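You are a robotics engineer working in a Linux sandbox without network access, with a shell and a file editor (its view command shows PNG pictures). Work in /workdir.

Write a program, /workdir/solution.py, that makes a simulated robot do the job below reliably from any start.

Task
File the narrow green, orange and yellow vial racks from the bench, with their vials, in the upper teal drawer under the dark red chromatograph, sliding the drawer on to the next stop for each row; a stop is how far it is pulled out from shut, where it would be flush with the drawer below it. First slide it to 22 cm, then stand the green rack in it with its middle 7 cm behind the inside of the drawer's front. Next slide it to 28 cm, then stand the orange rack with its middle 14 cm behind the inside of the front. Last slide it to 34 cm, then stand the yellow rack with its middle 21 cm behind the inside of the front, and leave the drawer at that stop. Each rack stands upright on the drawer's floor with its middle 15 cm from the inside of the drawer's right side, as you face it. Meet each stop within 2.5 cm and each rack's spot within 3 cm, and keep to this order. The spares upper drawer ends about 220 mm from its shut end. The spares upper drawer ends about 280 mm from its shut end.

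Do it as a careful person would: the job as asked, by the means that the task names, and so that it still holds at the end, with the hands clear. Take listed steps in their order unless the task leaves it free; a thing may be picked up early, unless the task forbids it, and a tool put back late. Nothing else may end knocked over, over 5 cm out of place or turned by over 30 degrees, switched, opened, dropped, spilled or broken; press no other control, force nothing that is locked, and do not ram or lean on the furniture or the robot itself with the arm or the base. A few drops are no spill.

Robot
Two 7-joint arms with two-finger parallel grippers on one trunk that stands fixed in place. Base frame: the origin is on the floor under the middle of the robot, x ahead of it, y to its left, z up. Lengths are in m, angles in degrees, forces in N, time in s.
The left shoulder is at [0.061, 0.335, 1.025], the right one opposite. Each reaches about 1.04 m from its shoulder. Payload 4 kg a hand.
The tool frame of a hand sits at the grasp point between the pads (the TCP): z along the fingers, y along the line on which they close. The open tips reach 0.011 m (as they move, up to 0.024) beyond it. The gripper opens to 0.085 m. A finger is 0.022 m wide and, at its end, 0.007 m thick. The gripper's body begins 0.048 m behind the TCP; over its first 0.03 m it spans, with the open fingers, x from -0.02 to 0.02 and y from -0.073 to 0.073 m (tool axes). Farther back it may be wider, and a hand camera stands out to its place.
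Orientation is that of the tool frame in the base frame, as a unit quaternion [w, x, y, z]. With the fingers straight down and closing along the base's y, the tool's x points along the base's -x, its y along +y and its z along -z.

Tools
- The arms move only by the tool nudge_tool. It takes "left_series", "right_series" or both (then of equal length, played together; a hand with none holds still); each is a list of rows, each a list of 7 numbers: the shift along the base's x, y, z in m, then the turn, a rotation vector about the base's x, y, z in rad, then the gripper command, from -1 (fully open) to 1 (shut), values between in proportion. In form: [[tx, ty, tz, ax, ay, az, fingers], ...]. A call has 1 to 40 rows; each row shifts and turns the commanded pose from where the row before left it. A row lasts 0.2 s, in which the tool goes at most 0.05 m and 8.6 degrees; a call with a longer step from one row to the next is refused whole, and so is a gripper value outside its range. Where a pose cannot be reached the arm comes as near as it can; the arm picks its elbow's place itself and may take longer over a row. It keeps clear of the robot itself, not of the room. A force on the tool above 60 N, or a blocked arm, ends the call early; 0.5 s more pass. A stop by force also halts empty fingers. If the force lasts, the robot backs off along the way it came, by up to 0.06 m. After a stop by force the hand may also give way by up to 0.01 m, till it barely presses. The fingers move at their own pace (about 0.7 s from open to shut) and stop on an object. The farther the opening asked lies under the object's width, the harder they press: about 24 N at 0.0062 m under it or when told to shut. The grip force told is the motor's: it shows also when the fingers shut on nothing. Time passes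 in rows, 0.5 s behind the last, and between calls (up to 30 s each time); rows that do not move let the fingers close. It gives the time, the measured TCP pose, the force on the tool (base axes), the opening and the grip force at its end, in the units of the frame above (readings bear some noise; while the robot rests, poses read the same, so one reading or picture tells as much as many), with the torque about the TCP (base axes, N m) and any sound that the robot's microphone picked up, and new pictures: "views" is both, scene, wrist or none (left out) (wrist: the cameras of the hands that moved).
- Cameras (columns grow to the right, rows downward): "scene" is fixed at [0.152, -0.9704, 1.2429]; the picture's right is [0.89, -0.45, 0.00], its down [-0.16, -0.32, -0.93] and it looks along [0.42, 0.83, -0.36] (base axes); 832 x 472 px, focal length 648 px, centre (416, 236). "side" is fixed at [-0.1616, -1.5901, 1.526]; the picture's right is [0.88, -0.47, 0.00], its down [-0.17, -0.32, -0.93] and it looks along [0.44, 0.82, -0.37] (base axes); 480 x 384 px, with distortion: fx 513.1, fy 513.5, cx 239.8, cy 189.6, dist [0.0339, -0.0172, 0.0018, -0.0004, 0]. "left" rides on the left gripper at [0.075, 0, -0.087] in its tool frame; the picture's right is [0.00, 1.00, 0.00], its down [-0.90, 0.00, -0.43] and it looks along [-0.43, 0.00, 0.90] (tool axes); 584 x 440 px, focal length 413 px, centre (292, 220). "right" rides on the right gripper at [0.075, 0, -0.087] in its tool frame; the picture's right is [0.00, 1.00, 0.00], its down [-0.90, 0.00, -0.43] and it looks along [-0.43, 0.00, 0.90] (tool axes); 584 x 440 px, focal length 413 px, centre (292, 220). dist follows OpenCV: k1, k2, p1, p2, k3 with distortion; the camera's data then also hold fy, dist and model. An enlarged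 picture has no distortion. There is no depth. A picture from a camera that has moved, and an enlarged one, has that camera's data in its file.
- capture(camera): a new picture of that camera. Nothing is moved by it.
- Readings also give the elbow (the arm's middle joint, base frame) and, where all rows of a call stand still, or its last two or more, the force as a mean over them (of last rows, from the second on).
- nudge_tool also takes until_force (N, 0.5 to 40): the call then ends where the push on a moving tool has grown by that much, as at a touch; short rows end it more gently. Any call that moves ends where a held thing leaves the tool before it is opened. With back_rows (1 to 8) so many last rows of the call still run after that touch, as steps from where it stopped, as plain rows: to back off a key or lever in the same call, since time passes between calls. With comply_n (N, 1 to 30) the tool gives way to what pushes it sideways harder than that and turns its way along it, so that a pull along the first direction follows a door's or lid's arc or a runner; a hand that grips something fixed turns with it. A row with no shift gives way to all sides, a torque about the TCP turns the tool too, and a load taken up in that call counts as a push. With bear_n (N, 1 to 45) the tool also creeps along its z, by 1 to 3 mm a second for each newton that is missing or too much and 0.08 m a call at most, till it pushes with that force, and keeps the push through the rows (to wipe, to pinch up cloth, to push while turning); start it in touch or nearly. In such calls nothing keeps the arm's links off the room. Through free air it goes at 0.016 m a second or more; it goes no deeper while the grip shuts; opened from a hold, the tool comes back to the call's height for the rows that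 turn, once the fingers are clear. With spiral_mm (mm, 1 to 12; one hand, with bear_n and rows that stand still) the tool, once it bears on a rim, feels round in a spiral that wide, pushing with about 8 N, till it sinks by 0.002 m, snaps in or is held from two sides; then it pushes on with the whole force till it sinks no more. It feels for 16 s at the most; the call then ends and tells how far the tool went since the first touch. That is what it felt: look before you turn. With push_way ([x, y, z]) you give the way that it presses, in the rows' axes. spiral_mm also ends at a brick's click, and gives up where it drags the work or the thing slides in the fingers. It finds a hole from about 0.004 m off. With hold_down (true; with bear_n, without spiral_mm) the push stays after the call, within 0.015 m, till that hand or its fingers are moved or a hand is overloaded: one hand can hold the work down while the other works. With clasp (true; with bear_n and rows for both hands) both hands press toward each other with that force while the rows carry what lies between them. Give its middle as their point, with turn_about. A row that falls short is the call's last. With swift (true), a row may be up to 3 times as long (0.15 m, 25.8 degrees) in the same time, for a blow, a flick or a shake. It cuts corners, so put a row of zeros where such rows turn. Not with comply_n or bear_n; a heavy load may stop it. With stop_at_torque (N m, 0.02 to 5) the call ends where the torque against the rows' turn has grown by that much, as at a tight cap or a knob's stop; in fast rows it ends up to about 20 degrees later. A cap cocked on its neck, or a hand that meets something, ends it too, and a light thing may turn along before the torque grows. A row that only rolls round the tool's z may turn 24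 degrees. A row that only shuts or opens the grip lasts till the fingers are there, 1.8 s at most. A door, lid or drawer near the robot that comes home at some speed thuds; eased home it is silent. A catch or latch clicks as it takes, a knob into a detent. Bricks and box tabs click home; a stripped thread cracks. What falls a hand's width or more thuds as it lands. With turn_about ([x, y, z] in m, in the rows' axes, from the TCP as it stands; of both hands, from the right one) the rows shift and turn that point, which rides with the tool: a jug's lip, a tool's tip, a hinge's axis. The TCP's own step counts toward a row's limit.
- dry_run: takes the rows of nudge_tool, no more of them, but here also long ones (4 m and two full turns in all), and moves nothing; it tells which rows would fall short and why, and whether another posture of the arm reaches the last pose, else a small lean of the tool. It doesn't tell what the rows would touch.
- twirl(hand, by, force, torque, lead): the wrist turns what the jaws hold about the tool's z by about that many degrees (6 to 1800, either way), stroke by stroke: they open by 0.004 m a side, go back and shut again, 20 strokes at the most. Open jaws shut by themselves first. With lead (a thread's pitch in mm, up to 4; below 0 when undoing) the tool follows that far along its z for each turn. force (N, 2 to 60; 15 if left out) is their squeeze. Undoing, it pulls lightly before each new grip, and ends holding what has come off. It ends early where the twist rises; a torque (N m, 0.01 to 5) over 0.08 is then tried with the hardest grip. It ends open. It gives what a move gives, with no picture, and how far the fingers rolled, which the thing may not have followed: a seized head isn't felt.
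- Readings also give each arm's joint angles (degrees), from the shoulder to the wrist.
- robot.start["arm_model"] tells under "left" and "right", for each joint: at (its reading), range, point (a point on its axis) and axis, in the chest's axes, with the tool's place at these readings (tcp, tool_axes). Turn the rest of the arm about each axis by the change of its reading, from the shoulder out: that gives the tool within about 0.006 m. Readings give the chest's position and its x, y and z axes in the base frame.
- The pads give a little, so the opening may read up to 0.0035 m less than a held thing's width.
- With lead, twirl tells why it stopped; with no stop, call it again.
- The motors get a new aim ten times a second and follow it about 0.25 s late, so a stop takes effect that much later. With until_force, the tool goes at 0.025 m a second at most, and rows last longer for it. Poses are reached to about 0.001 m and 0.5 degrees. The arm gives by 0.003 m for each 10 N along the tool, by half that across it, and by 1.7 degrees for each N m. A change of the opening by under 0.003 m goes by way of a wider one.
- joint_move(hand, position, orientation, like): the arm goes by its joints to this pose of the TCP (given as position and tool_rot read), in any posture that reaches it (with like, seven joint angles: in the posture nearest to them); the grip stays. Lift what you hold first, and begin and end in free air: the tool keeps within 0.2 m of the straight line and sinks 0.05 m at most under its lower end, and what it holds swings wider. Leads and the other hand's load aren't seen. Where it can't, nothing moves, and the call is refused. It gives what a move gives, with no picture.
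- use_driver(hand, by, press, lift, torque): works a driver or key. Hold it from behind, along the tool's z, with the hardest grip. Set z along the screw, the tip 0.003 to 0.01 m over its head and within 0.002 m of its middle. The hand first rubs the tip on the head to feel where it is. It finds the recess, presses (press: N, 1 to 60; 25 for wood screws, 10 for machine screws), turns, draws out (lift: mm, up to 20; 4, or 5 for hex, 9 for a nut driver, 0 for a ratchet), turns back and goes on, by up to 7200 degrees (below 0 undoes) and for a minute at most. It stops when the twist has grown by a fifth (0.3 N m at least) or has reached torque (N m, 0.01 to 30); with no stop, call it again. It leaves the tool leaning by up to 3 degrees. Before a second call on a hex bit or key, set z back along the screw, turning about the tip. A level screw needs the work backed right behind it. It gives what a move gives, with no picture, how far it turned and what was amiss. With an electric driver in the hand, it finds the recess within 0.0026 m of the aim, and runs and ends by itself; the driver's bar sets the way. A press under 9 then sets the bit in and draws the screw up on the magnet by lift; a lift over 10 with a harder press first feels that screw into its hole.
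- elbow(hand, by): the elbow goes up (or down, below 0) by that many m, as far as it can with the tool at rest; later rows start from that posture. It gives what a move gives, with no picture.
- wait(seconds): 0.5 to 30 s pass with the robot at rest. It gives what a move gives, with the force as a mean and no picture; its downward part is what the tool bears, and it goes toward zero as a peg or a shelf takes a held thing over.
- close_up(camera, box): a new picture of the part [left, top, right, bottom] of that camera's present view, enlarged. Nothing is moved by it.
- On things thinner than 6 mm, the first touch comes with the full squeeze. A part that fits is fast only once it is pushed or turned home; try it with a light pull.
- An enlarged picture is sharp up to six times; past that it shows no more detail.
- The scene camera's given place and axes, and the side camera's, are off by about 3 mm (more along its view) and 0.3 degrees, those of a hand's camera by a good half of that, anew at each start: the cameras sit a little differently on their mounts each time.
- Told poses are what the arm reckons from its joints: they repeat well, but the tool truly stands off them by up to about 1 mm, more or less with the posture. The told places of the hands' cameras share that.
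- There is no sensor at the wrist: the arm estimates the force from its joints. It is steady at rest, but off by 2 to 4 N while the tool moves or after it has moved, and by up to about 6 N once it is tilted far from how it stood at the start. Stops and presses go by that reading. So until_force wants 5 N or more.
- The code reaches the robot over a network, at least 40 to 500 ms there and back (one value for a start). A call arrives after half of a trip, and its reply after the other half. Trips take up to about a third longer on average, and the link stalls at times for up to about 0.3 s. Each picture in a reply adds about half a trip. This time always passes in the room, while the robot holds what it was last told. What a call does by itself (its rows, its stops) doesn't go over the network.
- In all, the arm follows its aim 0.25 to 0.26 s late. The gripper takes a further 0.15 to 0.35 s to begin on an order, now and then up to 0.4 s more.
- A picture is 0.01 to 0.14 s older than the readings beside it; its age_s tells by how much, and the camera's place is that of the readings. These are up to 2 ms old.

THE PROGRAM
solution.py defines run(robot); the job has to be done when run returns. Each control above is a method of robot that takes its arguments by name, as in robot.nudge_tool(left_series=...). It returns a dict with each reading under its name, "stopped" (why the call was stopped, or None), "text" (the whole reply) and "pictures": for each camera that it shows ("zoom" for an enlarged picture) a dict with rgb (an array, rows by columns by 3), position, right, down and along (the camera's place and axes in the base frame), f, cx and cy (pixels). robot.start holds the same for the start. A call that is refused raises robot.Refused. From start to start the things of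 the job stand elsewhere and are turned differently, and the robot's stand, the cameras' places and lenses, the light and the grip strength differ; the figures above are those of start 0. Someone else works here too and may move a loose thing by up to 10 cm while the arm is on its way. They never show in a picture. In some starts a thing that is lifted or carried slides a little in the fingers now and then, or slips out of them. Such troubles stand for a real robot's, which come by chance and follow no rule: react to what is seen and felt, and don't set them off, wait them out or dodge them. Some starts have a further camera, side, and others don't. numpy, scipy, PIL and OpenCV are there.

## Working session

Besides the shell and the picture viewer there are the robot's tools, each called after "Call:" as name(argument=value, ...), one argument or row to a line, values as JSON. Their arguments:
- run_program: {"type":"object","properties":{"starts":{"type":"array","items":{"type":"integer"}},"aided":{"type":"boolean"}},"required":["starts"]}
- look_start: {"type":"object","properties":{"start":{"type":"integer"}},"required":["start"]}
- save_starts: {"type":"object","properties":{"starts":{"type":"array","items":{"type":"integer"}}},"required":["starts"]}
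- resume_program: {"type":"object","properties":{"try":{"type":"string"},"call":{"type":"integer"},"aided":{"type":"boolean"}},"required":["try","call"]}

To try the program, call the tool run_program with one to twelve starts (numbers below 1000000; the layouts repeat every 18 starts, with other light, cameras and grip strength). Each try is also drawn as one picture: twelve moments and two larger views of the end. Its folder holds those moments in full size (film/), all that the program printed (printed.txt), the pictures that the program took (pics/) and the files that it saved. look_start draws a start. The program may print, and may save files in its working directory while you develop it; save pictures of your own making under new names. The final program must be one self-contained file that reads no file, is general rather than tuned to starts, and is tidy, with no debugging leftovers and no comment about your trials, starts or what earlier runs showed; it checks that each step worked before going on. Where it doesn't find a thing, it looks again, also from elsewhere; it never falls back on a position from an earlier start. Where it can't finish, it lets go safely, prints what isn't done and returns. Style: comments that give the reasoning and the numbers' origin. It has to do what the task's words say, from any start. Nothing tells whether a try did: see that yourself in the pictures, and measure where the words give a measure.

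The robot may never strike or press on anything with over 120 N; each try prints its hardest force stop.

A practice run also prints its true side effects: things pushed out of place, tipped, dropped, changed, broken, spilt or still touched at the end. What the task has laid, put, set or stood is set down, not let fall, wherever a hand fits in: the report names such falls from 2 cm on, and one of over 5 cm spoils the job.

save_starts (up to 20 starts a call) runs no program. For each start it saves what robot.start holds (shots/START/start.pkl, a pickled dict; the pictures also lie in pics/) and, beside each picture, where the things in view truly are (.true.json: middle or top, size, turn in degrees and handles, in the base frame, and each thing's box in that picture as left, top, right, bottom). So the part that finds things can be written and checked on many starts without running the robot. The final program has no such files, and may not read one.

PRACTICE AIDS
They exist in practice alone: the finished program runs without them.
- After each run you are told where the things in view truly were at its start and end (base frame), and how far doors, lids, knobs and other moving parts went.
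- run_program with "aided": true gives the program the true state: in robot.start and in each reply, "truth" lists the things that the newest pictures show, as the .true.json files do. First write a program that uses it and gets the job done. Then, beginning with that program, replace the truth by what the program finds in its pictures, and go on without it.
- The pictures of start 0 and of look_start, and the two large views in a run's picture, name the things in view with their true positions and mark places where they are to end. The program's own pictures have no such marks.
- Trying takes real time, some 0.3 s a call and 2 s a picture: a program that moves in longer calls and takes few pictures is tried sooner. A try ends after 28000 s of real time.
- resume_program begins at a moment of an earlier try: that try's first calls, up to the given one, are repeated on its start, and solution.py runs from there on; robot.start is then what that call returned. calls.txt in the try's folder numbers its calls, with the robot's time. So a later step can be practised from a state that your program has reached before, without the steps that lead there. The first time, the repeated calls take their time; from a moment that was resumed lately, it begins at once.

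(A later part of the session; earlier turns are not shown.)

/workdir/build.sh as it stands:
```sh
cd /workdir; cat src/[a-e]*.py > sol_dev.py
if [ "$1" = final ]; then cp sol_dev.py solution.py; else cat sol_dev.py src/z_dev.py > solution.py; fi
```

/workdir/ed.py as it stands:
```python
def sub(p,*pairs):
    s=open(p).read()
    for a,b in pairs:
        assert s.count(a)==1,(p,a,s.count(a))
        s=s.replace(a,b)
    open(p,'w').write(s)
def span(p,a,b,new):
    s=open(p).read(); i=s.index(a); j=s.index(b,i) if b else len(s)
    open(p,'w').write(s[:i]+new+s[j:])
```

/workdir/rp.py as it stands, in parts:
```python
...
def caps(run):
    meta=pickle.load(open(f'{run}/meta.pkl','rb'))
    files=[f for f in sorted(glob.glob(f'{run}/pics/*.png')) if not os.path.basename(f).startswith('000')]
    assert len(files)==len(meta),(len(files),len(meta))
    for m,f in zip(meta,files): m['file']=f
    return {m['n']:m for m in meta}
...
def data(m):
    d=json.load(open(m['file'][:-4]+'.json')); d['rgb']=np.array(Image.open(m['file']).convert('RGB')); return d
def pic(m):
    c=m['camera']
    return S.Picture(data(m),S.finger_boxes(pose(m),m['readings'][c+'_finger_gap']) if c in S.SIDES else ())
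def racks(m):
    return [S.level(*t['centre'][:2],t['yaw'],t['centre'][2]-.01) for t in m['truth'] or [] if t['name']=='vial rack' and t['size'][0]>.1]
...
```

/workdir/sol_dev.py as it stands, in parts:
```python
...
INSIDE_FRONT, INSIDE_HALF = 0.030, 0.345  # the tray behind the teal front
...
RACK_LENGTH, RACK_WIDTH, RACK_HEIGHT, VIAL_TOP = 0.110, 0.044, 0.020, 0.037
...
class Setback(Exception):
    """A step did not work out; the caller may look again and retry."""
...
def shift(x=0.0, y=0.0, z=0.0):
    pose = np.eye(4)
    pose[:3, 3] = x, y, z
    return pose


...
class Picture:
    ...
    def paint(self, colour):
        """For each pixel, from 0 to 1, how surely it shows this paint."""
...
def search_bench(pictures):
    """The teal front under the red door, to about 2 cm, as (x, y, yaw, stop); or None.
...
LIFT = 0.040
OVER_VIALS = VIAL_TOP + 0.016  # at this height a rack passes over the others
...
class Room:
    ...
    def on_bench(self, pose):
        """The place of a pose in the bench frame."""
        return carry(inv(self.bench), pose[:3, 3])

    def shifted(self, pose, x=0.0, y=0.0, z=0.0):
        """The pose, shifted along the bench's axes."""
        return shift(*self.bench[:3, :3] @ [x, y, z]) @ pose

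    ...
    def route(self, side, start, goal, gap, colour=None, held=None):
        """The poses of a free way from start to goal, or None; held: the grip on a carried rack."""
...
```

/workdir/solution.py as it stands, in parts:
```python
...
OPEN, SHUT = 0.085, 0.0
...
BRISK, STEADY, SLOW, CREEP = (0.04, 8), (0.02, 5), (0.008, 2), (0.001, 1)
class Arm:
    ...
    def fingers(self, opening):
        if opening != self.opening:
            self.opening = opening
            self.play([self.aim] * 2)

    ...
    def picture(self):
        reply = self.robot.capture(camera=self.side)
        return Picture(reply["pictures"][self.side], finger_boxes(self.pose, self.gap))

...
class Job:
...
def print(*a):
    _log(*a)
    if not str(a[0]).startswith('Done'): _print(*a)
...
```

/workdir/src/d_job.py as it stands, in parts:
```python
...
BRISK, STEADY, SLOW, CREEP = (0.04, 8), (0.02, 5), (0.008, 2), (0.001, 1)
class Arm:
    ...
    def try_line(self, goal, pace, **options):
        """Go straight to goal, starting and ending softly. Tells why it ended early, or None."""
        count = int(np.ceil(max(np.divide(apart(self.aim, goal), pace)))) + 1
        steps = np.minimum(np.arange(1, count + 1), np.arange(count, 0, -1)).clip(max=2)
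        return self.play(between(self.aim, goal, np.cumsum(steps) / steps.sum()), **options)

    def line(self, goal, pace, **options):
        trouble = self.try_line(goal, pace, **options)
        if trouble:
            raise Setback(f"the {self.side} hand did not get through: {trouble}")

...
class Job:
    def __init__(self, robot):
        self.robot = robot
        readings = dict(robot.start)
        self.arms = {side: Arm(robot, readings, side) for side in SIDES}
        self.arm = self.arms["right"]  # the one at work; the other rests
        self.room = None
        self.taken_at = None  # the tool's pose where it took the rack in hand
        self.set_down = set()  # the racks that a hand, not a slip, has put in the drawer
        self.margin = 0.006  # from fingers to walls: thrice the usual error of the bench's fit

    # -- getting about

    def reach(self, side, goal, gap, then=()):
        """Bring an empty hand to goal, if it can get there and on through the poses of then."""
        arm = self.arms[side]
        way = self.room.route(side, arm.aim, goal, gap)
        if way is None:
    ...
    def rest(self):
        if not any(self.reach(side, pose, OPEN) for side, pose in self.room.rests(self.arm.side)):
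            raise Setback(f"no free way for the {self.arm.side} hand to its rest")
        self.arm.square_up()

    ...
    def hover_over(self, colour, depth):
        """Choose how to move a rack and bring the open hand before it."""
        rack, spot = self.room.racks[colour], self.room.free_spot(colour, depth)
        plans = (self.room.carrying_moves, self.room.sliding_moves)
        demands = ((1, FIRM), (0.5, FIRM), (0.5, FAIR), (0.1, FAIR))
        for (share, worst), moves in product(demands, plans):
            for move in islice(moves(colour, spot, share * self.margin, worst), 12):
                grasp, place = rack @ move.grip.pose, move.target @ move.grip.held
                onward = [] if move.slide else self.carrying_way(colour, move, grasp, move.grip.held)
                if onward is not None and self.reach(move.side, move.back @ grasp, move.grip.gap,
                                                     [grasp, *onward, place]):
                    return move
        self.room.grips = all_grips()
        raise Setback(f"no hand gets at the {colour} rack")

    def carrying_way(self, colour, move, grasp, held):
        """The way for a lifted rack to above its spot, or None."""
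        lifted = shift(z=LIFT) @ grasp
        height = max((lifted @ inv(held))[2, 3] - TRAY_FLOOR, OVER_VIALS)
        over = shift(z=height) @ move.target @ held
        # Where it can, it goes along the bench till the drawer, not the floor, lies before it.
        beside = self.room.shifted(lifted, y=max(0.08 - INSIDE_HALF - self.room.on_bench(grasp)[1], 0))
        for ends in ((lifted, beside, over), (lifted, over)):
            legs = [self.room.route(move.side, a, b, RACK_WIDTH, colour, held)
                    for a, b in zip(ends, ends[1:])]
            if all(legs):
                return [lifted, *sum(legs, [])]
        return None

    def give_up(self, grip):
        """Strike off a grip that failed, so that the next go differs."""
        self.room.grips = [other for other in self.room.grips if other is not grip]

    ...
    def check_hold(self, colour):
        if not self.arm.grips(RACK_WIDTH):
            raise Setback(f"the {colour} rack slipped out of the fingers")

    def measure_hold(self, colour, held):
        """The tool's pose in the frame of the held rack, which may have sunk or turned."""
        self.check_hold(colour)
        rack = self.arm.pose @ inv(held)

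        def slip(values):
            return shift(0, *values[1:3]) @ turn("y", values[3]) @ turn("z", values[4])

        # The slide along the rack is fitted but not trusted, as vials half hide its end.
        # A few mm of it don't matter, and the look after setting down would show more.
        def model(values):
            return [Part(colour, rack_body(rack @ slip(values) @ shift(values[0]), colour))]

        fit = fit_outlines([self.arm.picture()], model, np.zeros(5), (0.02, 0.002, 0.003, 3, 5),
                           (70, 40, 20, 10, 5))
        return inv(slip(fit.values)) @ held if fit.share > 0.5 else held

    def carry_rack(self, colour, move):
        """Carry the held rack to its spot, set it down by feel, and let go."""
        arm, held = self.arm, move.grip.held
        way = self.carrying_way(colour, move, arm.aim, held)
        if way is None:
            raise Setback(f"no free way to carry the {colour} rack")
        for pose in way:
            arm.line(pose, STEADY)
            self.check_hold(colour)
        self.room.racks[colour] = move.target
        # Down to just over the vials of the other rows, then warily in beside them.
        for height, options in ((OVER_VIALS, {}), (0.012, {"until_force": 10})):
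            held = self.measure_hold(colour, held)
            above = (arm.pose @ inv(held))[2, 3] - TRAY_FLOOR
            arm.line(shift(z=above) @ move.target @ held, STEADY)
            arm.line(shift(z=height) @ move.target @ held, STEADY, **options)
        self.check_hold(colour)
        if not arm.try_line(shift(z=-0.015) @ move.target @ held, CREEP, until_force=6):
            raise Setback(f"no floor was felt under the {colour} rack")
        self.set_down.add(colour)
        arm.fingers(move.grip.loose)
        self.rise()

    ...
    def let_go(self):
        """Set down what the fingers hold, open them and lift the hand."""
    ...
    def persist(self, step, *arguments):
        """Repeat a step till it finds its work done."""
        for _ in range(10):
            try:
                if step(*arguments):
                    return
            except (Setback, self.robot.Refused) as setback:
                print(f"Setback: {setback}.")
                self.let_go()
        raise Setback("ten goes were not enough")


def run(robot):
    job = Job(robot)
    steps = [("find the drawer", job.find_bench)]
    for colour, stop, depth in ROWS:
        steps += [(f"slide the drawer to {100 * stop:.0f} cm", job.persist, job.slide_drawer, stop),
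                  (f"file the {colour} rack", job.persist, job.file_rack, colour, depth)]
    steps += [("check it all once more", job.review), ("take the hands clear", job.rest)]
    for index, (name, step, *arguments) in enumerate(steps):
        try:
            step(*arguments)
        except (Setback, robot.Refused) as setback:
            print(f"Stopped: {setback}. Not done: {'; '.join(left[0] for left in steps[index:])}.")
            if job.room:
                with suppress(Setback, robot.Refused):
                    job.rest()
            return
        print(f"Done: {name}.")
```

Call:
run_program(
  starts=[20,37,38,48],
  aided=true,
)

```text
start 20: the program ran to its end; ended at 463 s after 303 calls; force stops 0; side effects: rack tipped; vial tipped; vial tipped; vial tipped; vial tipped; vial tipped; picture: runs/012_start20/film.png
truly, at the start (base frame, m): spares upper drawer middle [0.86, 0.339, 0.734], slid to 0.08 (shut 0.0, open 0.36); vial rack middle [0.806, 0.226, 0.885], turned 0.0 degrees; vial rack middle [0.83, 0.06, 0.885], turned -90.0 degrees; vial rack middle [0.83, -0.08, 0.885], turned -90.0 degrees; flame chromatograph flame key middle [0.777, 0.341, 1.187], slid to -0.0 (shut 0.0, open 0.002); flame chromatograph start key middle [0.777, 0.341, 1.217], slid to -0.0 (shut 0.0, open 0.002); flame chromatograph cool key middle [0.777, 0.297, 1.187], slid to -0.0 (shut 0.0, open 0.002); flame chromatograph stop key middle [0.777, 0.297, 1.217], slid to -0.0 (shut 0.0, open 0.002); flame chromatograph power switch middle [0.775, 0.319, 0.944], turned to 20.0 degrees (shut 0.0, open 20.0); flame chromatograph oven door middle [0.797, 0.592, 1.106], turned to 0.0 degrees (shut 0.0, open 105.0); autosampler vial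 middle [0.784, 0.216, 0.896], turned -90.0 degrees
truly, at the end (base frame, m): spares upper drawer middle [0.603, 0.339, 0.734], slid to 0.337 (shut 0.0, open 0.36); vial rack middle [0.518, 0.147, 0.718], turned 90.0 degrees; spares upper drawer top [0.673, 0.339, 0.708], turned -90.0 degrees; vial rack middle [0.585, 0.147, 0.718], turned 90.0 degrees; vial rack middle [0.703, 0.102, 0.73], turned -78.0 degrees
truly, parts that move: spares upper drawer slides from 0 (shut) to 360 (open) mm: 80 at the start, 79 to 337 on the way, 337 at the end; flame chromatograph flame key slides from 0 (shut) to 2 (open) mm: -0 at the start, -0 to -0 on the way, -0 at the end; flame chromatograph start key slides from 0 (shut) to 2 (open) mm: -0 at the start, -0 to -0 on the way, -0 at the end; flame chromatograph cool key slides from 0 (shut) to 2 (open) mm: -0 at the start, -0 to -0 on the way, -0 at the end; flame chromatograph stop key slides from 0 (shut) to 2 (open) mm: -0 at the start, -0 to -0 on the way, -0 at the end; flame chromatograph power switch turns from 0 (shut) to 20 (open) degrees: 20 at the start, 20 to 20 on the way, 20 at the end; flame chromatograph oven door turns from 0 (shut) to 105 (open) degrees: 0 at the start, 0 to 0 on the way, 0 at the end; spares lower drawer slides from 0 (shut) to 360 (open) mm: 0 at the start, 0 to 0 on the way, 0 at the end
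The drawer stands 8.1 cm out.
Setback: the right hand did not get through: stopped in row 15 (right hand): the held thing left the tool; the commanded pose is now the measured one.
Setback: the yellow rack was not seen standing anywhere.
Setback: the yellow rack was not seen standing anywhere.
Setback: the yellow rack was not seen standing anywhere.
Setback: the yellow rack was not seen standing anywhere.
Setback: the right hand did not get through: it fell short.
Setback: the yellow rack was not seen standing anywhere.
Setback: the yellow rack was not seen standing anywhere.
Setback: the yellow rack was not seen standing anywhere.
Stopped: ten goes were not enough. Not done: file the yellow rack; check it all once more; take the hands clear.
cpu 18

start 37: the program ran to its end; ended at 269 s after 147 calls; force stops 0; side effects: none; picture: runs/012_start37/film.png
truly, at the start (base frame, m): spares upper drawer middle [0.81, 0.289, 0.734], slid to 0.08 (shut 0.0, open 0.36); vial rack middle [0.772, 0.126, 0.885], turned 0.0 degrees; vial rack middle [0.78, 0.01, 0.885], turned -90.0 degrees; vial rack middle [0.78, -0.13, 0.885], turned -90.0 degrees; flame chromatograph oven door middle [0.747, 0.542, 1.106], turned to 0.0 degrees (shut 0.0, open 105.0); flame chromatograph power switch middle [0.725, 0.269, 0.944], turned to 20.0 degrees (shut 0.0, open 20.0); flame chromatograph flame key middle [0.727, 0.291, 1.187], slid to -0.0 (shut 0.0, open 0.002); autosampler vial middle [0.769, -0.012, 0.896], turned 180.0 degrees; autosampler vial middle [0.769, -0.034, 0.896], turned 180.0 degrees; autosampler vial middle [0.75, 0.115, 0.896], turned -90.0 degrees; autosampler vial middle [0.769, -0.086, 0.896], turned 180.0 degrees; flame chromatograph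 cool key middle [0.727, 0.247, 1.187], slid to -0.0 (shut 0.0, open 0.002); autosampler vial middle [0.791, 0.01, 0.896], turned 180.0 degrees; autosampler vial middle [0.772, 0.115, 0.896], turned -90.0 degrees; autosampler vial middle [0.791, -0.086, 0.896], turned 180.0 degrees; autosampler vial middle [0.769, -0.174, 0.896], turned 180.0 degrees
truly, at the end (base frame, m): spares upper drawer middle [0.551, 0.289, 0.734], slid to 0.3386 (shut 0.0, open 0.36); vial rack middle [0.463, 0.094, 0.718], turned 90.0 degrees; spares upper drawer top [0.621, 0.289, 0.708], turned -90.0 degrees; vial rack middle [0.537, 0.095, 0.718], turned 90.0 degrees; vial rack middle [0.609, 0.095, 0.718], turned -90.0 degrees; flame chromatograph oven door middle [0.747, 0.542, 1.106], turned to 0.0 degrees (shut 0.0, open 105.0)
truly, parts that move: spares upper drawer slides from 0 (shut) to 360 (open) mm: 80 at the start, 80 to 338.6 on the way, 338.6 at the end; flame chromatograph oven door turns from 0 (shut) to 105 (open) degrees: 0 at the start, 0 to 0 on the way, 0 at the end; flame chromatograph power switch turns from 0 (shut) to 20 (open) degrees: 20 at the start, 20 to 20 on the way, 20 at the end; flame chromatograph flame key slides from 0 (shut) to 2 (open) mm: -0 at the start, -0 to -0 on the way, -0 at the end; flame chromatograph cool key slides from 0 (shut) to 2 (open) mm: -0 at the start, -0 to -0 on the way, -0 at the end; documents upper drawer key turns from 0 (shut) to 90 (open) degrees: -0 at the start, -0 to -0 on the way, -0 at the end
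The drawer stands 8.2 cm out.
cpu 7

start 38: the program ran to its end; ended at 307 s after 182 calls; force stops 0; side effects: none; picture: runs/012_start38/film.png
truly, at the start (base frame, m): spares upper drawer middle [0.86, 0.339, 0.734], slid to 0.08 (shut 0.0, open 0.36); vial rack middle [0.806, 0.226, 0.885], turned 0.0 degrees; vial rack middle [0.83, 0.06, 0.885], turned -90.0 degrees; vial rack middle [0.83, -0.08, 0.885], turned -90.0 degrees; flame chromatograph flame key middle [0.777, 0.341, 1.187], slid to -0.0 (shut 0.0, open 0.002); flame chromatograph power switch middle [0.775, 0.319, 0.944], turned to 20.0 degrees (shut 0.0, open 20.0); flame chromatograph start key middle [0.777, 0.341, 1.217], slid to -0.0 (shut 0.0, open 0.002); flame chromatograph cool key middle [0.777, 0.297, 1.187], slid to -0.0 (shut 0.0, open 0.002); flame chromatograph stop key middle [0.777, 0.297, 1.217], slid to -0.0 (shut 0.0, open 0.002); flame chromatograph oven door middle [0.797, 0.592, 1.106], turned to 0.0 degrees (shut 0.0, open 105.0); autosampler vial middle [0.784, 0.216, 0.896], turned -90.0 degrees; autosampler vial middle [0.806, 0.216, 0.896], turned -90.0 degrees
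truly, at the end (base frame, m): spares upper drawer middle [0.601, 0.339, 0.734], slid to 0.3388 (shut 0.0, open 0.36); vial rack middle [0.517, 0.148, 0.718], turned 91.0 degrees; spares upper drawer top [0.671, 0.339, 0.708], turned -90.0 degrees; vial rack middle [0.593, 0.148, 0.718], turned 91.0 degrees; vial rack middle [0.659, 0.151, 0.718], turned -90.0 degrees
truly, parts that move: spares upper drawer slides from 0 (shut) to 360 (open) mm: 80 at the start, 80 to 338.8 on the way, 338.8 at the end; flame chromatograph flame key slides from 0 (shut) to 2 (open) mm: -0 at the start, -0 to -0 on the way, -0 at the end; flame chromatograph power switch turns from 0 (shut) to 20 (open) degrees: 20 at the start, 20 to 20 on the way, 20 at the end; flame chromatograph start key slides from 0 (shut) to 2 (open) mm: -0 at the start, -0 to -0 on the way, -0 at the end; flame chromatograph cool key slides from 0 (shut) to 2 (open) mm: -0 at the start, -0 to -0 on the way, -0 at the end; flame chromatograph stop key slides from 0 (shut) to 2 (open) mm: -0 at the start, -0 to -0 on the way, -0 at the end; flame chromatograph oven door turns from 0 (shut) to 105 (open) degrees: 0 at the start, 0 to 0 on the way, 0 at the end; documents upper drawer key turns from 0 (shut) to 90 (open) degrees: -0 at the start, -0 to -0 on the way, -0 at the end
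The drawer stands 8.4 cm out.
cpu 12

start 48: the program ran to its end; ended at 251 s after 146 calls; force stops 0; side effects: none; picture: runs/012_start48/film.png
truly, at the start (base frame, m): spares upper drawer middle [0.81, 0.289, 0.734], slid to 0.08 (shut 0.0, open 0.36); vial rack middle [0.778, 0.12, 0.885], turned 0.0 degrees; spares upper drawer top [0.88, 0.289, 0.708], turned -90.0 degrees; vial rack middle [0.78, 0.01, 0.885], turned -90.0 degrees; vial rack middle [0.78, -0.13, 0.885], turned -90.0 degrees; flame chromatograph oven door middle [0.747, 0.542, 1.106], turned to 0.0 degrees (shut 0.0, open 105.0); flame chromatograph power switch middle [0.725, 0.269, 0.944], turned to 20.0 degrees (shut 0.0, open 20.0); autosampler vial middle [0.769, -0.086, 0.896], turned 180.0 degrees; autosampler vial middle [0.769, -0.034, 0.896], turned 180.0 degrees; autosampler vial middle [0.769, -0.012, 0.896], turned 180.0 degrees; autosampler vial middle [0.791, -0.086, 0.896], turned 180.0 degrees; autosampler vial middle [0.791, -0.13, 0.896], turned 180.0 degrees; autosampler vial middle [0.791, 0.01, 0.896], turned 180.0 degrees; autosampler vial middle [0.756, 0.109, 0.896], turned -90.0 degrees; autosampler vial middle [0.791, -0.152, 0.896], turned 180.0 degrees; flame chromatograph flame key middle [0.727, 0.291, 1.187], slid to -0.0 (shut 0.0, open 0.002)
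truly, at the end (base frame, m): spares upper drawer middle [0.551, 0.289, 0.734], slid to 0.3391 (shut 0.0, open 0.36); vial rack middle [0.466, 0.097, 0.718], turned 90.0 degrees; spares upper drawer top [0.621, 0.289, 0.708], turned -90.0 degrees; vial rack middle [0.535, 0.096, 0.718], turned 89.0 degrees; vial rack middle [0.607, 0.091, 0.718], turned -90.0 degrees; flame chromatograph oven door middle [0.747, 0.542, 1.106], turned to 0.0 degrees (shut 0.0, open 105.0)
truly, parts that move: spares upper drawer slides from 0 (shut) to 360 (open) mm: 80 at the start, 80 to 339.2 on the way, 339.1 at the end; flame chromatograph oven door turns from 0 (shut) to 105 (open) degrees: 0 at the start, 0 to 0 on the way, 0 at the end; flame chromatograph power switch turns from 0 (shut) to 20 (open) degrees: 20 at the start, 20 to 20 on the way, 20 at the end; flame chromatograph flame key slides from 0 (shut) to 2 (open) mm: -0 at the start, -0 to -0 on the way, -0 at the end; flame chromatograph start key slides from 0 (shut) to 2 (open) mm: -0 at the start, -0 to -0 on the way, -0 at the end; flame chromatograph cool key slides from 0 (shut) to 2 (open) mm: -0 at the start, -0 to -0 on the way, -0 at the end; flame chromatograph stop key slides from 0 (shut) to 2 (open) mm: -0 at the start, -0 to -0 on the way, -0 at the end; documents upper drawer key turns from 0 (shut) to 90 (open) degrees: -0 at the start, -0 to -0 on the way, -0 at the end
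The drawer stands 8.2 cm out.
cpu 7
```

```bash
cd /workdir && grep -m1 -B8 -A4 "Setback" runs/012_start20/log.txt | grep -v "fit blue" | sed 's/stopped in row/ROW/; s/; the commanded pose is now the measured one//' | cut -c1-215; echo; grep -B2 -A1 "it fell short" runs/012_start20/log.txt | cut -c1-150; echo;  grep -m1 -B5 -A4 "Setback" runs/008_start20/log.txt | sed 's/stopped in row/ROW/; s/; the commanded pose is now the measured one//' | cut -c1-200
```

```text
151 276.7 r 8 [0.8111, -0.1005, 0.9456] [20, 57, 32, 44, -52, 66, 50] 0.074 [0.2, 0.9, 3.7] 
152 PIC right [0.337, ([0.518, 0.147, 0.718], 90.0, 0), ([0.585, 0.147, 0.718], 90.0, 0), ([0.831, -0.08, 0.885], -117.0, 0), ([0.95, 0.19, 0.885], -93.0, 0)]
   fit yellow [-0.0013 -0.0003 -0.0733  0.4296] [0.0001 0.0001 0.1011 0.0564] 0.92 [ 0.8313 -0.0781  0.8826]
153 278.4 r 2 [0.8106, -0.1022, 0.9457] [20, 57, 32, 44, -52, 66, 51] 0.074 [-1.4, 1.1, 2.3] 
154 281.4 r 8 [0.8268, -0.083, 0.9032] [20, 63, 32, 40, -55, 64, 50] 0.074 [-1.5, 0.4, 1.8] 
155 283.7 r 2 [0.8275, -0.0835, 0.9059] [20, 62, 33, 40, -54, 64, 50] 0.044 [0.6, -0.1, 5.2] 
156 285.5 r 4 [0.8269, -0.0834, 0.9433] [19, 61, 33, 36, -53, 68, 46] 0.044 [1.2, 0.9, 1.0] 
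157 289.1 r 15 [0.6826, 0.1153, 0.9434] [30, 63, 23, 28, -50, 82, 66] 0.0 [-0.9, 1.5, 0.5] ROW 15 (right hand): the held thing left the tool heard: thud, thud, thud, thud
Setback: the right hand did not get through: ROW 15 (right hand): the held thing left the tool.
158 290.3 r 2 [0.683, 0.1151, 0.9439] [30, 63, 24, 28, -50, 82, 66] 0.0 [-0.2, 1.2, 1.9] 
159 291.5 r 2 [0.683, 0.1151, 0.9447] [30, 63, 24, 28, -50, 82, 66] 0.0 [-1.4, 0.4, 2.4] 
161 295.1 r 12 [0.6939, 0.043, 1.1358] [67, 46, 68, 54, -30, 60, -20] 0.0853 [0.6, 1.4, 0.9] 
162 PIC right [0.337, ([0.518, 0.147, 0.718], 90.0, 0), ([0.585, 0.147, 0.718], 90.0, 0), ([0.703, 0.102, 0.73], -78.0, 90), ([0.95, 0.19, 0.885], -93.0, 0)]

   fit yellow [ 0.0019 -0.0004 13.3193 -0.0472] [0.0004 0.0004 0.4921 0.1057] 0.3 [0.7065 0.0987 0.7183]
245 390.3 r 9 [0.5599, 0.1907, 1.0433] [76, 50, 57, 52, -26, 66, -16] 0.0853 [0.1, 1.1, 2.1] 
Setback: the right hand did not get through: it fell short.
247 392.9 r 7 [0.6949, 0.0422, 1.1348] [66, 45, 64, 54, -26, 59, -21] 0.0853 [-0.9, 1.6, 2.4] 

146 283.1 l 2 [0.6614, 0.1678, 0.7747] [10, 59, -12, 64, 12, 59, 69] 0.0581 [-0.1, 0.3, 0.0] 
147 285.7 l 7 [0.6611, 0.1681, 0.7323] [10, 62, -12, 64, 13, 55, 68] 0.0581 [-0.1, 1.3, 2.2] 
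148 288.0 l 2 [0.6613, 0.168, 0.7327] [10, 62, -12, 64, 13, 55, 68] 0.044 [0.3, 1.2, 1.4] 
149 289.2 l 2 [0.6614, 0.1678, 0.7489] [10, 61, -12, 64, 13, 56, 68] 0.044 [0.6, 1.2, -1.1] 
150 290.4 l 1 [0.6628, 0.1672, 0.7523] [10, 60, -12, 64, 13, 56, 68] 0.0116 [-1.5, 1.9, 0.8] ROW 1 (left hand): the held thing left the tool
Setback: the left hand did not get through: ROW 1 (left hand): the held thing left the tool.
151 292.0 l 2 [0.6629, 0.1671, 0.7523] [10, 60, -12, 64, 13, 56, 68] 0.024 [-0.5, 2.5, 0.2] 
152 295.0 l 11 [0.6626, 0.1675, 0.9417] [10, 49, -14, 52, 11, 80, 70] 0.024 [0.9, 0.9, -2.0] 
154 298.8 l 13 [0.5707, 0.1529, 1.0024] [25, 27, 6, 79, 0, 65, -19] 0.0853 [0.4, 0.1, -1.6] 
155 PIC left [0.3373, ([0.515, 0.146, 0.718], -92.0, 0), ([0.578, 0.151, 0.718], 90.0, 0), ([0.653, 0.164, 0.718], -91.0, 0)]
```

```bash
cd /workdir && export OPENBLAS_NUM_THREADS=1 && python3 - <<'E'
from ed import *
span('src/d_job.py','    def carrying_way(','    def give_up','''    def carrying_way(self, colour, move, grasp):
        """The way for a rack taken at grasp to low over its spot, or None."""
        room, held = self.room, move.grip.held
        lifted, low = shift(z=LIFT) @ grasp, shift(z=OVER_VIALS) @ move.target @ held
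        over = shift(z=max(lifted[2, 3] - low[2, 3], 0)) @ low
        # Where it can, it stays over the bench till the drawer, not the floor, lies before it.
        x, y, _ = room.on_bench(grasp @ inv(held))
        aside = 0.08 - INSIDE_HALF - y
        detours = [[room.shifted(lifted, dx, aside)] for dx in (0, 0.04 - x) if aside > 0.03]
        for detour in (*detours, []):
            ends = [lifted, *detour, over]
            legs = [room.route(move.side, a, b, RACK_WIDTH, colour, held)
                    for a, b in zip(ends, ends[1:])]
            if all(legs):
                return [lifted, *sum(legs, []), low]
        return None

''')
sub('src/d_job.py',('self.carrying_way(colour, move, grasp, move.grip.held)','self.carrying_way(colour, move, grasp)'))
span('src/d_job.py','        arm, held = self.arm, move.grip.held\n','        self.check_hold(colour)\n        if not arm.try_line(shift(z=-0.015)','''        arm = self.arm
        way = self.carrying_way(colour, move, arm.aim)
        if way is None:
            raise Setback(f"no free way to carry the {colour} rack")
        for pose in way:
            arm.line(pose, STEADY)
            self.check_hold(colour)
        self.room.racks[colour] = move.target
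        held = self.measure_hold(colour, move.grip.held)
        arm.line(shift(z=OVER_VIALS) @ move.target @ held, STEADY)
        arm.line(shift(z=0.012) @ move.target @ held, STEADY, until_force=10)  # beside the others
''')
sub('src/d_job.py',('''        self.check_hold(colour)
        rack = self.arm.pose @ inv(held)
''','''        rack = self.arm.pose @ inv(held)
'''),
('''                self.let_go()
        raise Setback("ten goes''','''                self.let_go()
                with suppress(Setback):  # the next go starts from an easy posture
                    self.rest()
        raise Setback("ten goes'''),
('''            if job.room:
                with suppress(Setback, robot.Refused):
                    job.rest()
''',''))
E
sh build.sh; (timeout 560 python3 t_sim.py n 0 36 > /tmp/a.txt 2>&1 & timeout 560 python3 t_sim.py m 102 140 > /tmp/b.txt 2>&1; wait); cat /tmp/a.txt /tmp/b.txt | cut -c1-300; grep -n "PIC\|Done" runs/012_start48/log.txt | cut -c1-40 | sed -n 1,30p | tr '\n' ';'; grep -n "" runs/012_start48/calls.txt | sed -n '1,3p;108,116p' | cut -c1-120
```

```text
36 of 36
38 of 38
3:3 PIC right [0.08, ([0.778, 0.12, 0.88;4:4 PIC left [0.08, ([0.778, 0.12, 0.885;5:5 PIC scene [0.08, ([0.778, 0.12, 0.88;15:17 PIC right [0.08, ([0.778, 0.12, 0.;17:20 PIC right [0.08, ([0.778, 0.12, 0.;20:Done: find the drawer.;24:26 PIC left [0.08, ([0.778, 0.12, 0.8;33:35 PIC left [0.2204, ([0.778, 0.12, 0;35:Done: slide the drawer to 22 cm.;37:38 PIC left [0.2204, ([0.778, 0.12, 0;43:41 PIC left [0.2204, ([0.778, 0.12, 0;51:48 PIC left [0.2204, ([0.584, 0.097, ;55:51 PIC left [0.2204, ([0.584, 0.096, ;63:59 PIC left [0.2204, ([0.584, 0.097, ;65:Done: file the green rack.;67:62 PIC left [0.2204, ([0.584, 0.097, ;76:71 PIC left [0.2785, ([0.526, 0.097, ;78:Done: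 slide the drawer to 28 cm.;80:74 PIC left [0.2785, ([0.526, 0.097, ;85:77 PIC left [0.2785, ([0.526, 0.097, ;93:84 PIC left [0.2785, ([0.526, 0.097, ;97:87 PIC left [0.2785, ([0.526, 0.097, ;105:95 PIC left [0.2785, ([0.526, 0.097,;108:Done: file the orange rack.;113:102 PIC right [0.2785, ([0.526, 0.09;122:111 PIC right [0.3392, ([0.466, 0.09;124:Done: slide the drawer to 34 cm.;126:114 PIC right [0.3392, ([0.466, 0.09;130:117 PIC right [0.3392, ([0.466, 0.09;137:123 PIC right [0.3392, ([0.466, 0.09;1:1 2.4 s nudge_tool
2:2 5.1 s nudge_tool
3:3 5.3 s capture
108:108 195.4 s nudge_tool
109:109 195.6 s dry_run
110:110 197.7 s nudge_tool
111:111 197.8 s capture
112:112 198.2 s dry_run
113:113 202.3 s nudge_tool
114:114 202.5 s capture
115:115 203.1 s dry_run
116:116 205.9 s nudge_tool
```

```bash
cd /workdir && cat > src/z_inject.py <<'E'

# ---- temporary fault injection for testing the recovery paths
_plan = {'green': ['far', 'abort'], 'orange': ['near', 'late', 'vial'], 'yellow': ['along', 'late2', 'vial']}
def _next(colour, *kinds):
    if _plan[colour] and _plan[colour][0] in kinds:
        k = _plan[colour].pop(0); print('INJECT', colour, k); return k
_aim, _take, _mh2 = Job.aim_at, Job.take, Job.measure_hold
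def aim_at(self, colour, depth):
    k = _next(colour, 'far', 'near', 'along')
    if k: self.room.racks[colour] = self.room.shifted(self.room.racks[colour], *{'far': (-0.03, -0.025), 'near': (0.08, 0.0), 'along': (0, -0.035)}[k])
    return _aim(self, colour, depth)
def take(self, colour, move):
    k = _next(colour, 'late', 'late2', 'vial')
    if k in ('late', 'late2'): self.room.racks[colour] = self.room.shifted(self.room.racks[colour], {'late': 0.02, 'late2': 0.045}[k], 0)
    if k == 'vial':
        arm, grasp = self.arm, self.room.racks[colour] @ move.grip.pose
        self.taken_at = grasp; arm.line(shift(z=0.023) @ grasp, SLOW, until_force=7); arm.fingers(SHUT); arm.line(shift(z=0.043) @ grasp, STEADY)
        arm.picture(); print('gap', arm.gap); raise Setback('injected')
    return _take(self, colour, move)
def mh(self, colour, held):
    if _next(colour, 'abort'): raise Setback('injected')
    return _mh2(self, colour, held)
Job.aim_at, Job.take, Job.measure_hold = aim_at, take, mh
E
sh build.sh; cat src/z_inject.py >> solution.py
```

```text
(no output)
```

Call:
run_program(
  starts=[54,55],
  aided=true,
)

```text
start 54: the program ran to its end; ended at 60 s after 41 calls; force stops 0; side effects: none; picture: runs/013_start54/film.png
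truly, at the start (base frame, m): spares upper drawer middle [0.76, -0.061, 0.734], slid to 0.08 (shut 0.0, open 0.36); vial rack middle [0.732, -0.215, 0.885], turned 0.0 degrees; spares upper drawer top [0.83, -0.061, 0.708], turned -90.0 degrees; vial rack middle [0.73, -0.34, 0.885], turned -90.0 degrees; vial rack middle [0.73, -0.48, 0.885], turned -90.0 degrees; autosampler vial middle [0.719, -0.524, 0.896], turned -180.0 degrees; autosampler vial middle [0.719, -0.436, 0.896], turned -180.0 degrees; autosampler vial middle [0.741, -0.502, 0.896], turned -180.0 degrees; autosampler vial middle [0.741, -0.48, 0.896], turned -180.0 degrees; autosampler vial middle [0.741, -0.436, 0.896], turned -180.0 degrees; autosampler vial middle [0.719, -0.384, 0.896], turned -180.0 degrees; autosampler vial middle [0.719, -0.362, 0.896], turned -180.0 degrees; flame chromatograph power switch middle [0.675, -0.081, 0.944], turned to 20.0 degrees (shut 0.0, open 20.0); autosampler vial middle [0.741, -0.34, 0.896], turned -180.0 degrees; autosampler vial middle [0.71, -0.226, 0.896], turned -90.0 degrees; autosampler vial middle [0.732, -0.226, 0.896], turned -90.0 degrees
truly, at the end (base frame, m): spares upper drawer middle [0.76, -0.061, 0.734], slid to 0.08 (shut 0.0, open 0.36); vial rack middle [0.732, -0.215, 0.885], turned 0.0 degrees; spares upper drawer top [0.83, -0.061, 0.708], turned -90.0 degrees; vial rack middle [0.73, -0.34, 0.885], turned -90.0 degrees; vial rack middle [0.73, -0.48, 0.885], turned -90.0 degrees; autosampler vial middle [0.719, -0.524, 0.896], turned -180.0 degrees
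truly, parts that move: spares upper drawer slides from 0 (shut) to 360 (open) mm: 80 at the start, 80 to 80 on the way, 80 at the end; flame chromatograph power switch turns from 0 (shut) to 20 (open) degrees: 20 at the start, 20 to 20 on the way, 20 at the end; flame chromatograph oven door turns from 0 (shut) to 105 (open) degrees: 0 at the start, 0 to 0 on the way, 0 at the end; flame chromatograph flame key slides from 0 (shut) to 2 (open) mm: -0 at the start, -0 to -0 on the way, -0 at the end; flame chromatograph cool key slides from 0 (shut) to 2 (open) mm: -0 at the start, -0 to -0 on the way, -0 at the end; flame chromatograph start key slides from 0 (shut) to 2 (open) mm: -0 at the start, -0 to -0 on the way, -0 at the end; flame chromatograph stop key slides from 0 (shut) to 2 (open) mm: -0 at the start, -0 to -0 on the way, -0 at the end
The drawer stands 1.7 cm out.
Setback: no hand gets at the drawer's front.
Setback: no hand gets at the drawer's front.
Setback: no hand gets at the drawer's front.
Setback: no hand gets at the drawer's front.
Setback: no hand gets at the drawer's front.
Setback: no hand gets at the drawer's front.
Setback: no hand gets at the drawer's front.
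Setback: no hand gets at the drawer's front.
Setback: no hand gets at the drawer's front.
Setback: no hand gets at the drawer's front.
Stopped: ten goes were not enough. Not done: slide the drawer to 22 cm; file the green rack; slide the drawer to 28 cm; file the orange rack; slide the drawer to 34 cm; file the yellow rack; check it all once more; take the hands clear.
cpu 4

start 55: the program ran to its end; ended at 500 s after 281 calls; force stops 0; side effects: none; picture: runs/013_start55/film.png
truly, at the start (base frame, m): spares upper drawer middle [0.81, 0.289, 0.734], slid to 0.08 (shut 0.0, open 0.36); vial rack middle [0.772, 0.126, 0.885], turned 0.0 degrees; vial rack middle [0.78, 0.01, 0.885], turned -90.0 degrees; vial rack middle [0.78, -0.13, 0.885], turned -90.0 degrees; flame chromatograph power switch middle [0.725, 0.269, 0.944], turned to 20.0 degrees (shut 0.0, open 20.0); flame chromatograph oven door middle [0.747, 0.542, 1.106], turned to 0.0 degrees (shut 0.0, open 105.0); autosampler vial middle [0.769, -0.034, 0.896], turned 180.0 degrees; autosampler vial middle [0.769, -0.012, 0.896], turned 180.0 degrees; autosampler vial middle [0.769, -0.086, 0.896], turned 180.0 degrees; autosampler vial middle [0.75, 0.115, 0.896], turned -90.0 degrees; flame chromatograph flame key middle [0.727, 0.291, 1.187], slid to -0.0 (shut 0.0, open 0.002); autosampler vial middle [0.791, -0.086, 0.896], turned 180.0 degrees; autosampler vial middle [0.791, 0.01, 0.896], turned 180.0 degrees; autosampler vial middle [0.769, -0.174, 0.896], turned 180.0 degrees; autosampler vial middle [0.791, -0.13, 0.896], turned 180.0 degrees; autosampler vial middle [0.772, 0.115, 0.896], turned -90.0 degrees
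truly, at the end (base frame, m): spares upper drawer middle [0.553, 0.289, 0.734], slid to 0.3372 (shut 0.0, open 0.36); vial rack middle [0.47, 0.101, 0.718], turned 90.0 degrees; spares upper drawer top [0.623, 0.289, 0.708], turned -90.0 degrees; vial rack middle [0.539, 0.101, 0.718], turned 90.0 degrees; vial rack middle [0.609, 0.098, 0.718], turned -90.0 degrees; flame chromatograph oven door middle [0.747, 0.542, 1.106], turned to 0.0 degrees (shut 0.0, open 105.0)
truly, parts that move: spares upper drawer slides from 0 (shut) to 360 (open) mm: 80 at the start, 79.1 to 337.2 on the way, 337.2 at the end; flame chromatograph power switch turns from 0 (shut) to 20 (open) degrees: 20 at the start, 20 to 20 on the way, 20 at the end; flame chromatograph oven door turns from 0 (shut) to 105 (open) degrees: 0 at the start, 0 to 0 on the way, 0 at the end; flame chromatograph flame key slides from 0 (shut) to 2 (open) mm: -0 at the start, -0 to -0 on the way, -0 at the end; flame chromatograph cool key slides from 0 (shut) to 2 (open) mm: -0 at the start, -0 to -0 on the way, -0 at the end; flame chromatograph start key slides from 0 (shut) to 2 (open) mm: -0 at the start, -0 to -0 on the way, -0 at the end; flame chromatograph stop key slides from 0 (shut) to 2 (open) mm: -0 at the start, -0 to -0 on the way, -0 at the end; documents upper drawer key turns from 0 (shut) to 90 (open) degrees: -0 at the start, -0 to -0 on the way, -0 at the end
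The drawer stands 7.7 cm out.
INJECT green far
Setback: the green rack does not show where it was seen before.
INJECT green abort
Setback: injected.
Setback: the green rack slipped out of the fingers.
INJECT orange near
Setback: the orange rack does not show where it was seen before.
INJECT orange late
Setback: the left hand did not get through: it fell short.
INJECT orange vial
gap 0.0112
Setback: injected.
INJECT yellow along
INJECT yellow late2
Setback: the right hand did not get through: it fell short.
INJECT yellow vial
gap 0.0112
Setback: injected.
cpu 17
```

```bash
cd /workdir && export OPENBLAS_NUM_THREADS=1 && grep -E "fit|PIC" runs/013_start54/log.txt | cut -c1-110; grep -B4 -A5 "fell short" runs/013_start55/log.txt | grep -v "fit\|PIC" | sed 's/stopped in row/ROW/' | cut -c1-125 | head -24; python3 - <<'E'
import cv2
from rp import *
from sol_dev import *
C=caps('runs/013_start54'); ns=sorted(C); print(ns)
P=[pic(C[n]) for n in ns]
print(search_bench([P[2],P[0],P[1]]))
ims=[np.vstack([cv2.resize(data(C[n])['rgb'],(350,264)),cv2.resize(np.uint8(np.dstack([p.paint('red')*255,p.paint('teal')*200,p.paint('teal')*200])),(350,264))]) for n,p in zip(ns,P)]
Image.fromarray(np.hstack(ims)).save('pics/dbg.png')
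E
```

```text
3 PIC right [0.08, ([0.732, -0.215, 0.885], 0.0, 0), ([0.73, -0.34, 0.885], -90.0, 0), ([0.73, -0.48, 0.885], 
4 PIC left [0.08, ([0.732, -0.215, 0.885], 0.0, 0), ([0.73, -0.34, 0.885], -90.0, 0), ([0.73, -0.48, 0.885], -
5 PIC scene [0.08, ([0.732, -0.215, 0.885], 0.0, 0), ([0.73, -0.34, 0.885], -90.0, 0), ([0.73, -0.48, 0.885], 
   fit teal [ 0.5707 -0.0603 -0.3858  0.0003] [0.0126 0.0002 0.0567 0.0125] 0.73 [ 0.5794 -0.0604  0.7605]
17 PIC right [0.08, ([0.732, -0.215, 0.885], 0.0, 0), ([0.73, -0.34, 0.885], -90.0, 0), ([0.73, -0.48, 0.885],
21 PIC right [0.08, ([0.732, -0.215, 0.885], 0.0, 0), ([0.73, -0.34, 0.885], -90.0, 0), ([0.73, -0.48, 0.885],
   fit teal [ 0.5874 -0.0594 -0.309   0.0169] [0.0007 0.0003 0.0422 0.0007] 0.45 [ 0.5794 -0.0593  0.7605]
150 263.9 l 2 [0.7886, 0.028, 0.9451] [16, 73, -41, 3, 27, 89, 51] 0.0731 [-0.5, 0.9, 0.8] 
151 266.8 l 7 [0.7971, 0.0153, 0.9021] [18, 77, -36, 1, 22, 86, 52] 0.0731 [0.2, 0.2, -0.2] 
152 268.9 l 2 [0.7971, 0.0153, 0.9034] [18, 77, -36, 2, 22, 86, 52] 0.0446 [0.1, -0.1, 2.0] 
153 269.9 l 4 [0.7963, 0.0157, 0.9093] [18, 76, -36, 1, 22, 86, 52] 0.0446 [-0.5, 0.8, 1.0] 
Setback: the left hand did not get through: it fell short.
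154 270.9 l 2 [0.7965, 0.0157, 0.9097] [18, 76, -36, 1, 22, 86, 52] 0.0446 [-0.6, 0.6, 1.0] 
155 272.0 l 3 [0.7944, 0.016, 0.9252] [18, 75, -36, 1, 22, 87, 51] 0.0446 [0.3, 1.2, -0.1] 
156 273.0 l 2 [0.7941, 0.0156, 0.9262] [18, 75, -36, 2, 22, 87, 50] 0.0446 [-0.2, 1.2, 0.6] 
157 279.3 l 40 [0.794, 0.0159, 0.9036] [15, 72, -36, 14, 22, 79, 48] 0.0446 [-1.2, 1.2, 0.9] ROW 29 (left hand): the force on
158 280.7 l 2 [0.7948, 0.0152, 0.9037] [15, 73, -36, 13, 22, 80, 48] 0.0569 [-0.3, 1.4, 0.7] 
--
INJECT yellow late2
226 403.6 r 4 [0.8062, -0.2009, 0.9464] [-3, 75, -57, 4, 27, 94, 64] 0.0742 [0.9, -1.4, -1.1] 
Setback: the right hand did not get through: it fell short.
228 408.4 r 18 [0.3376, -0.6097, 1.0989] [-79, 16, -45, 83, 11, 86, -11] 0.085 [2.1, 0.7, 0.5] 
230 410.3 r 5 [0.4149, -0.4983, 1.0989] [-64, 17, -52, 83, 13, 86, -13] 0.085 [0.8, 1.0, -1.8] 
231 414.6 r 15 [0.6442, -0.0063, 1.1341] [15, 33, -46, 70, 62, 66, -68] 0.085 [1.8, 0.1, -1.8] 
[3, 4, 5, 17, 21]
[ 0.6554882  -0.05489744  1.          0.0775    ]
```

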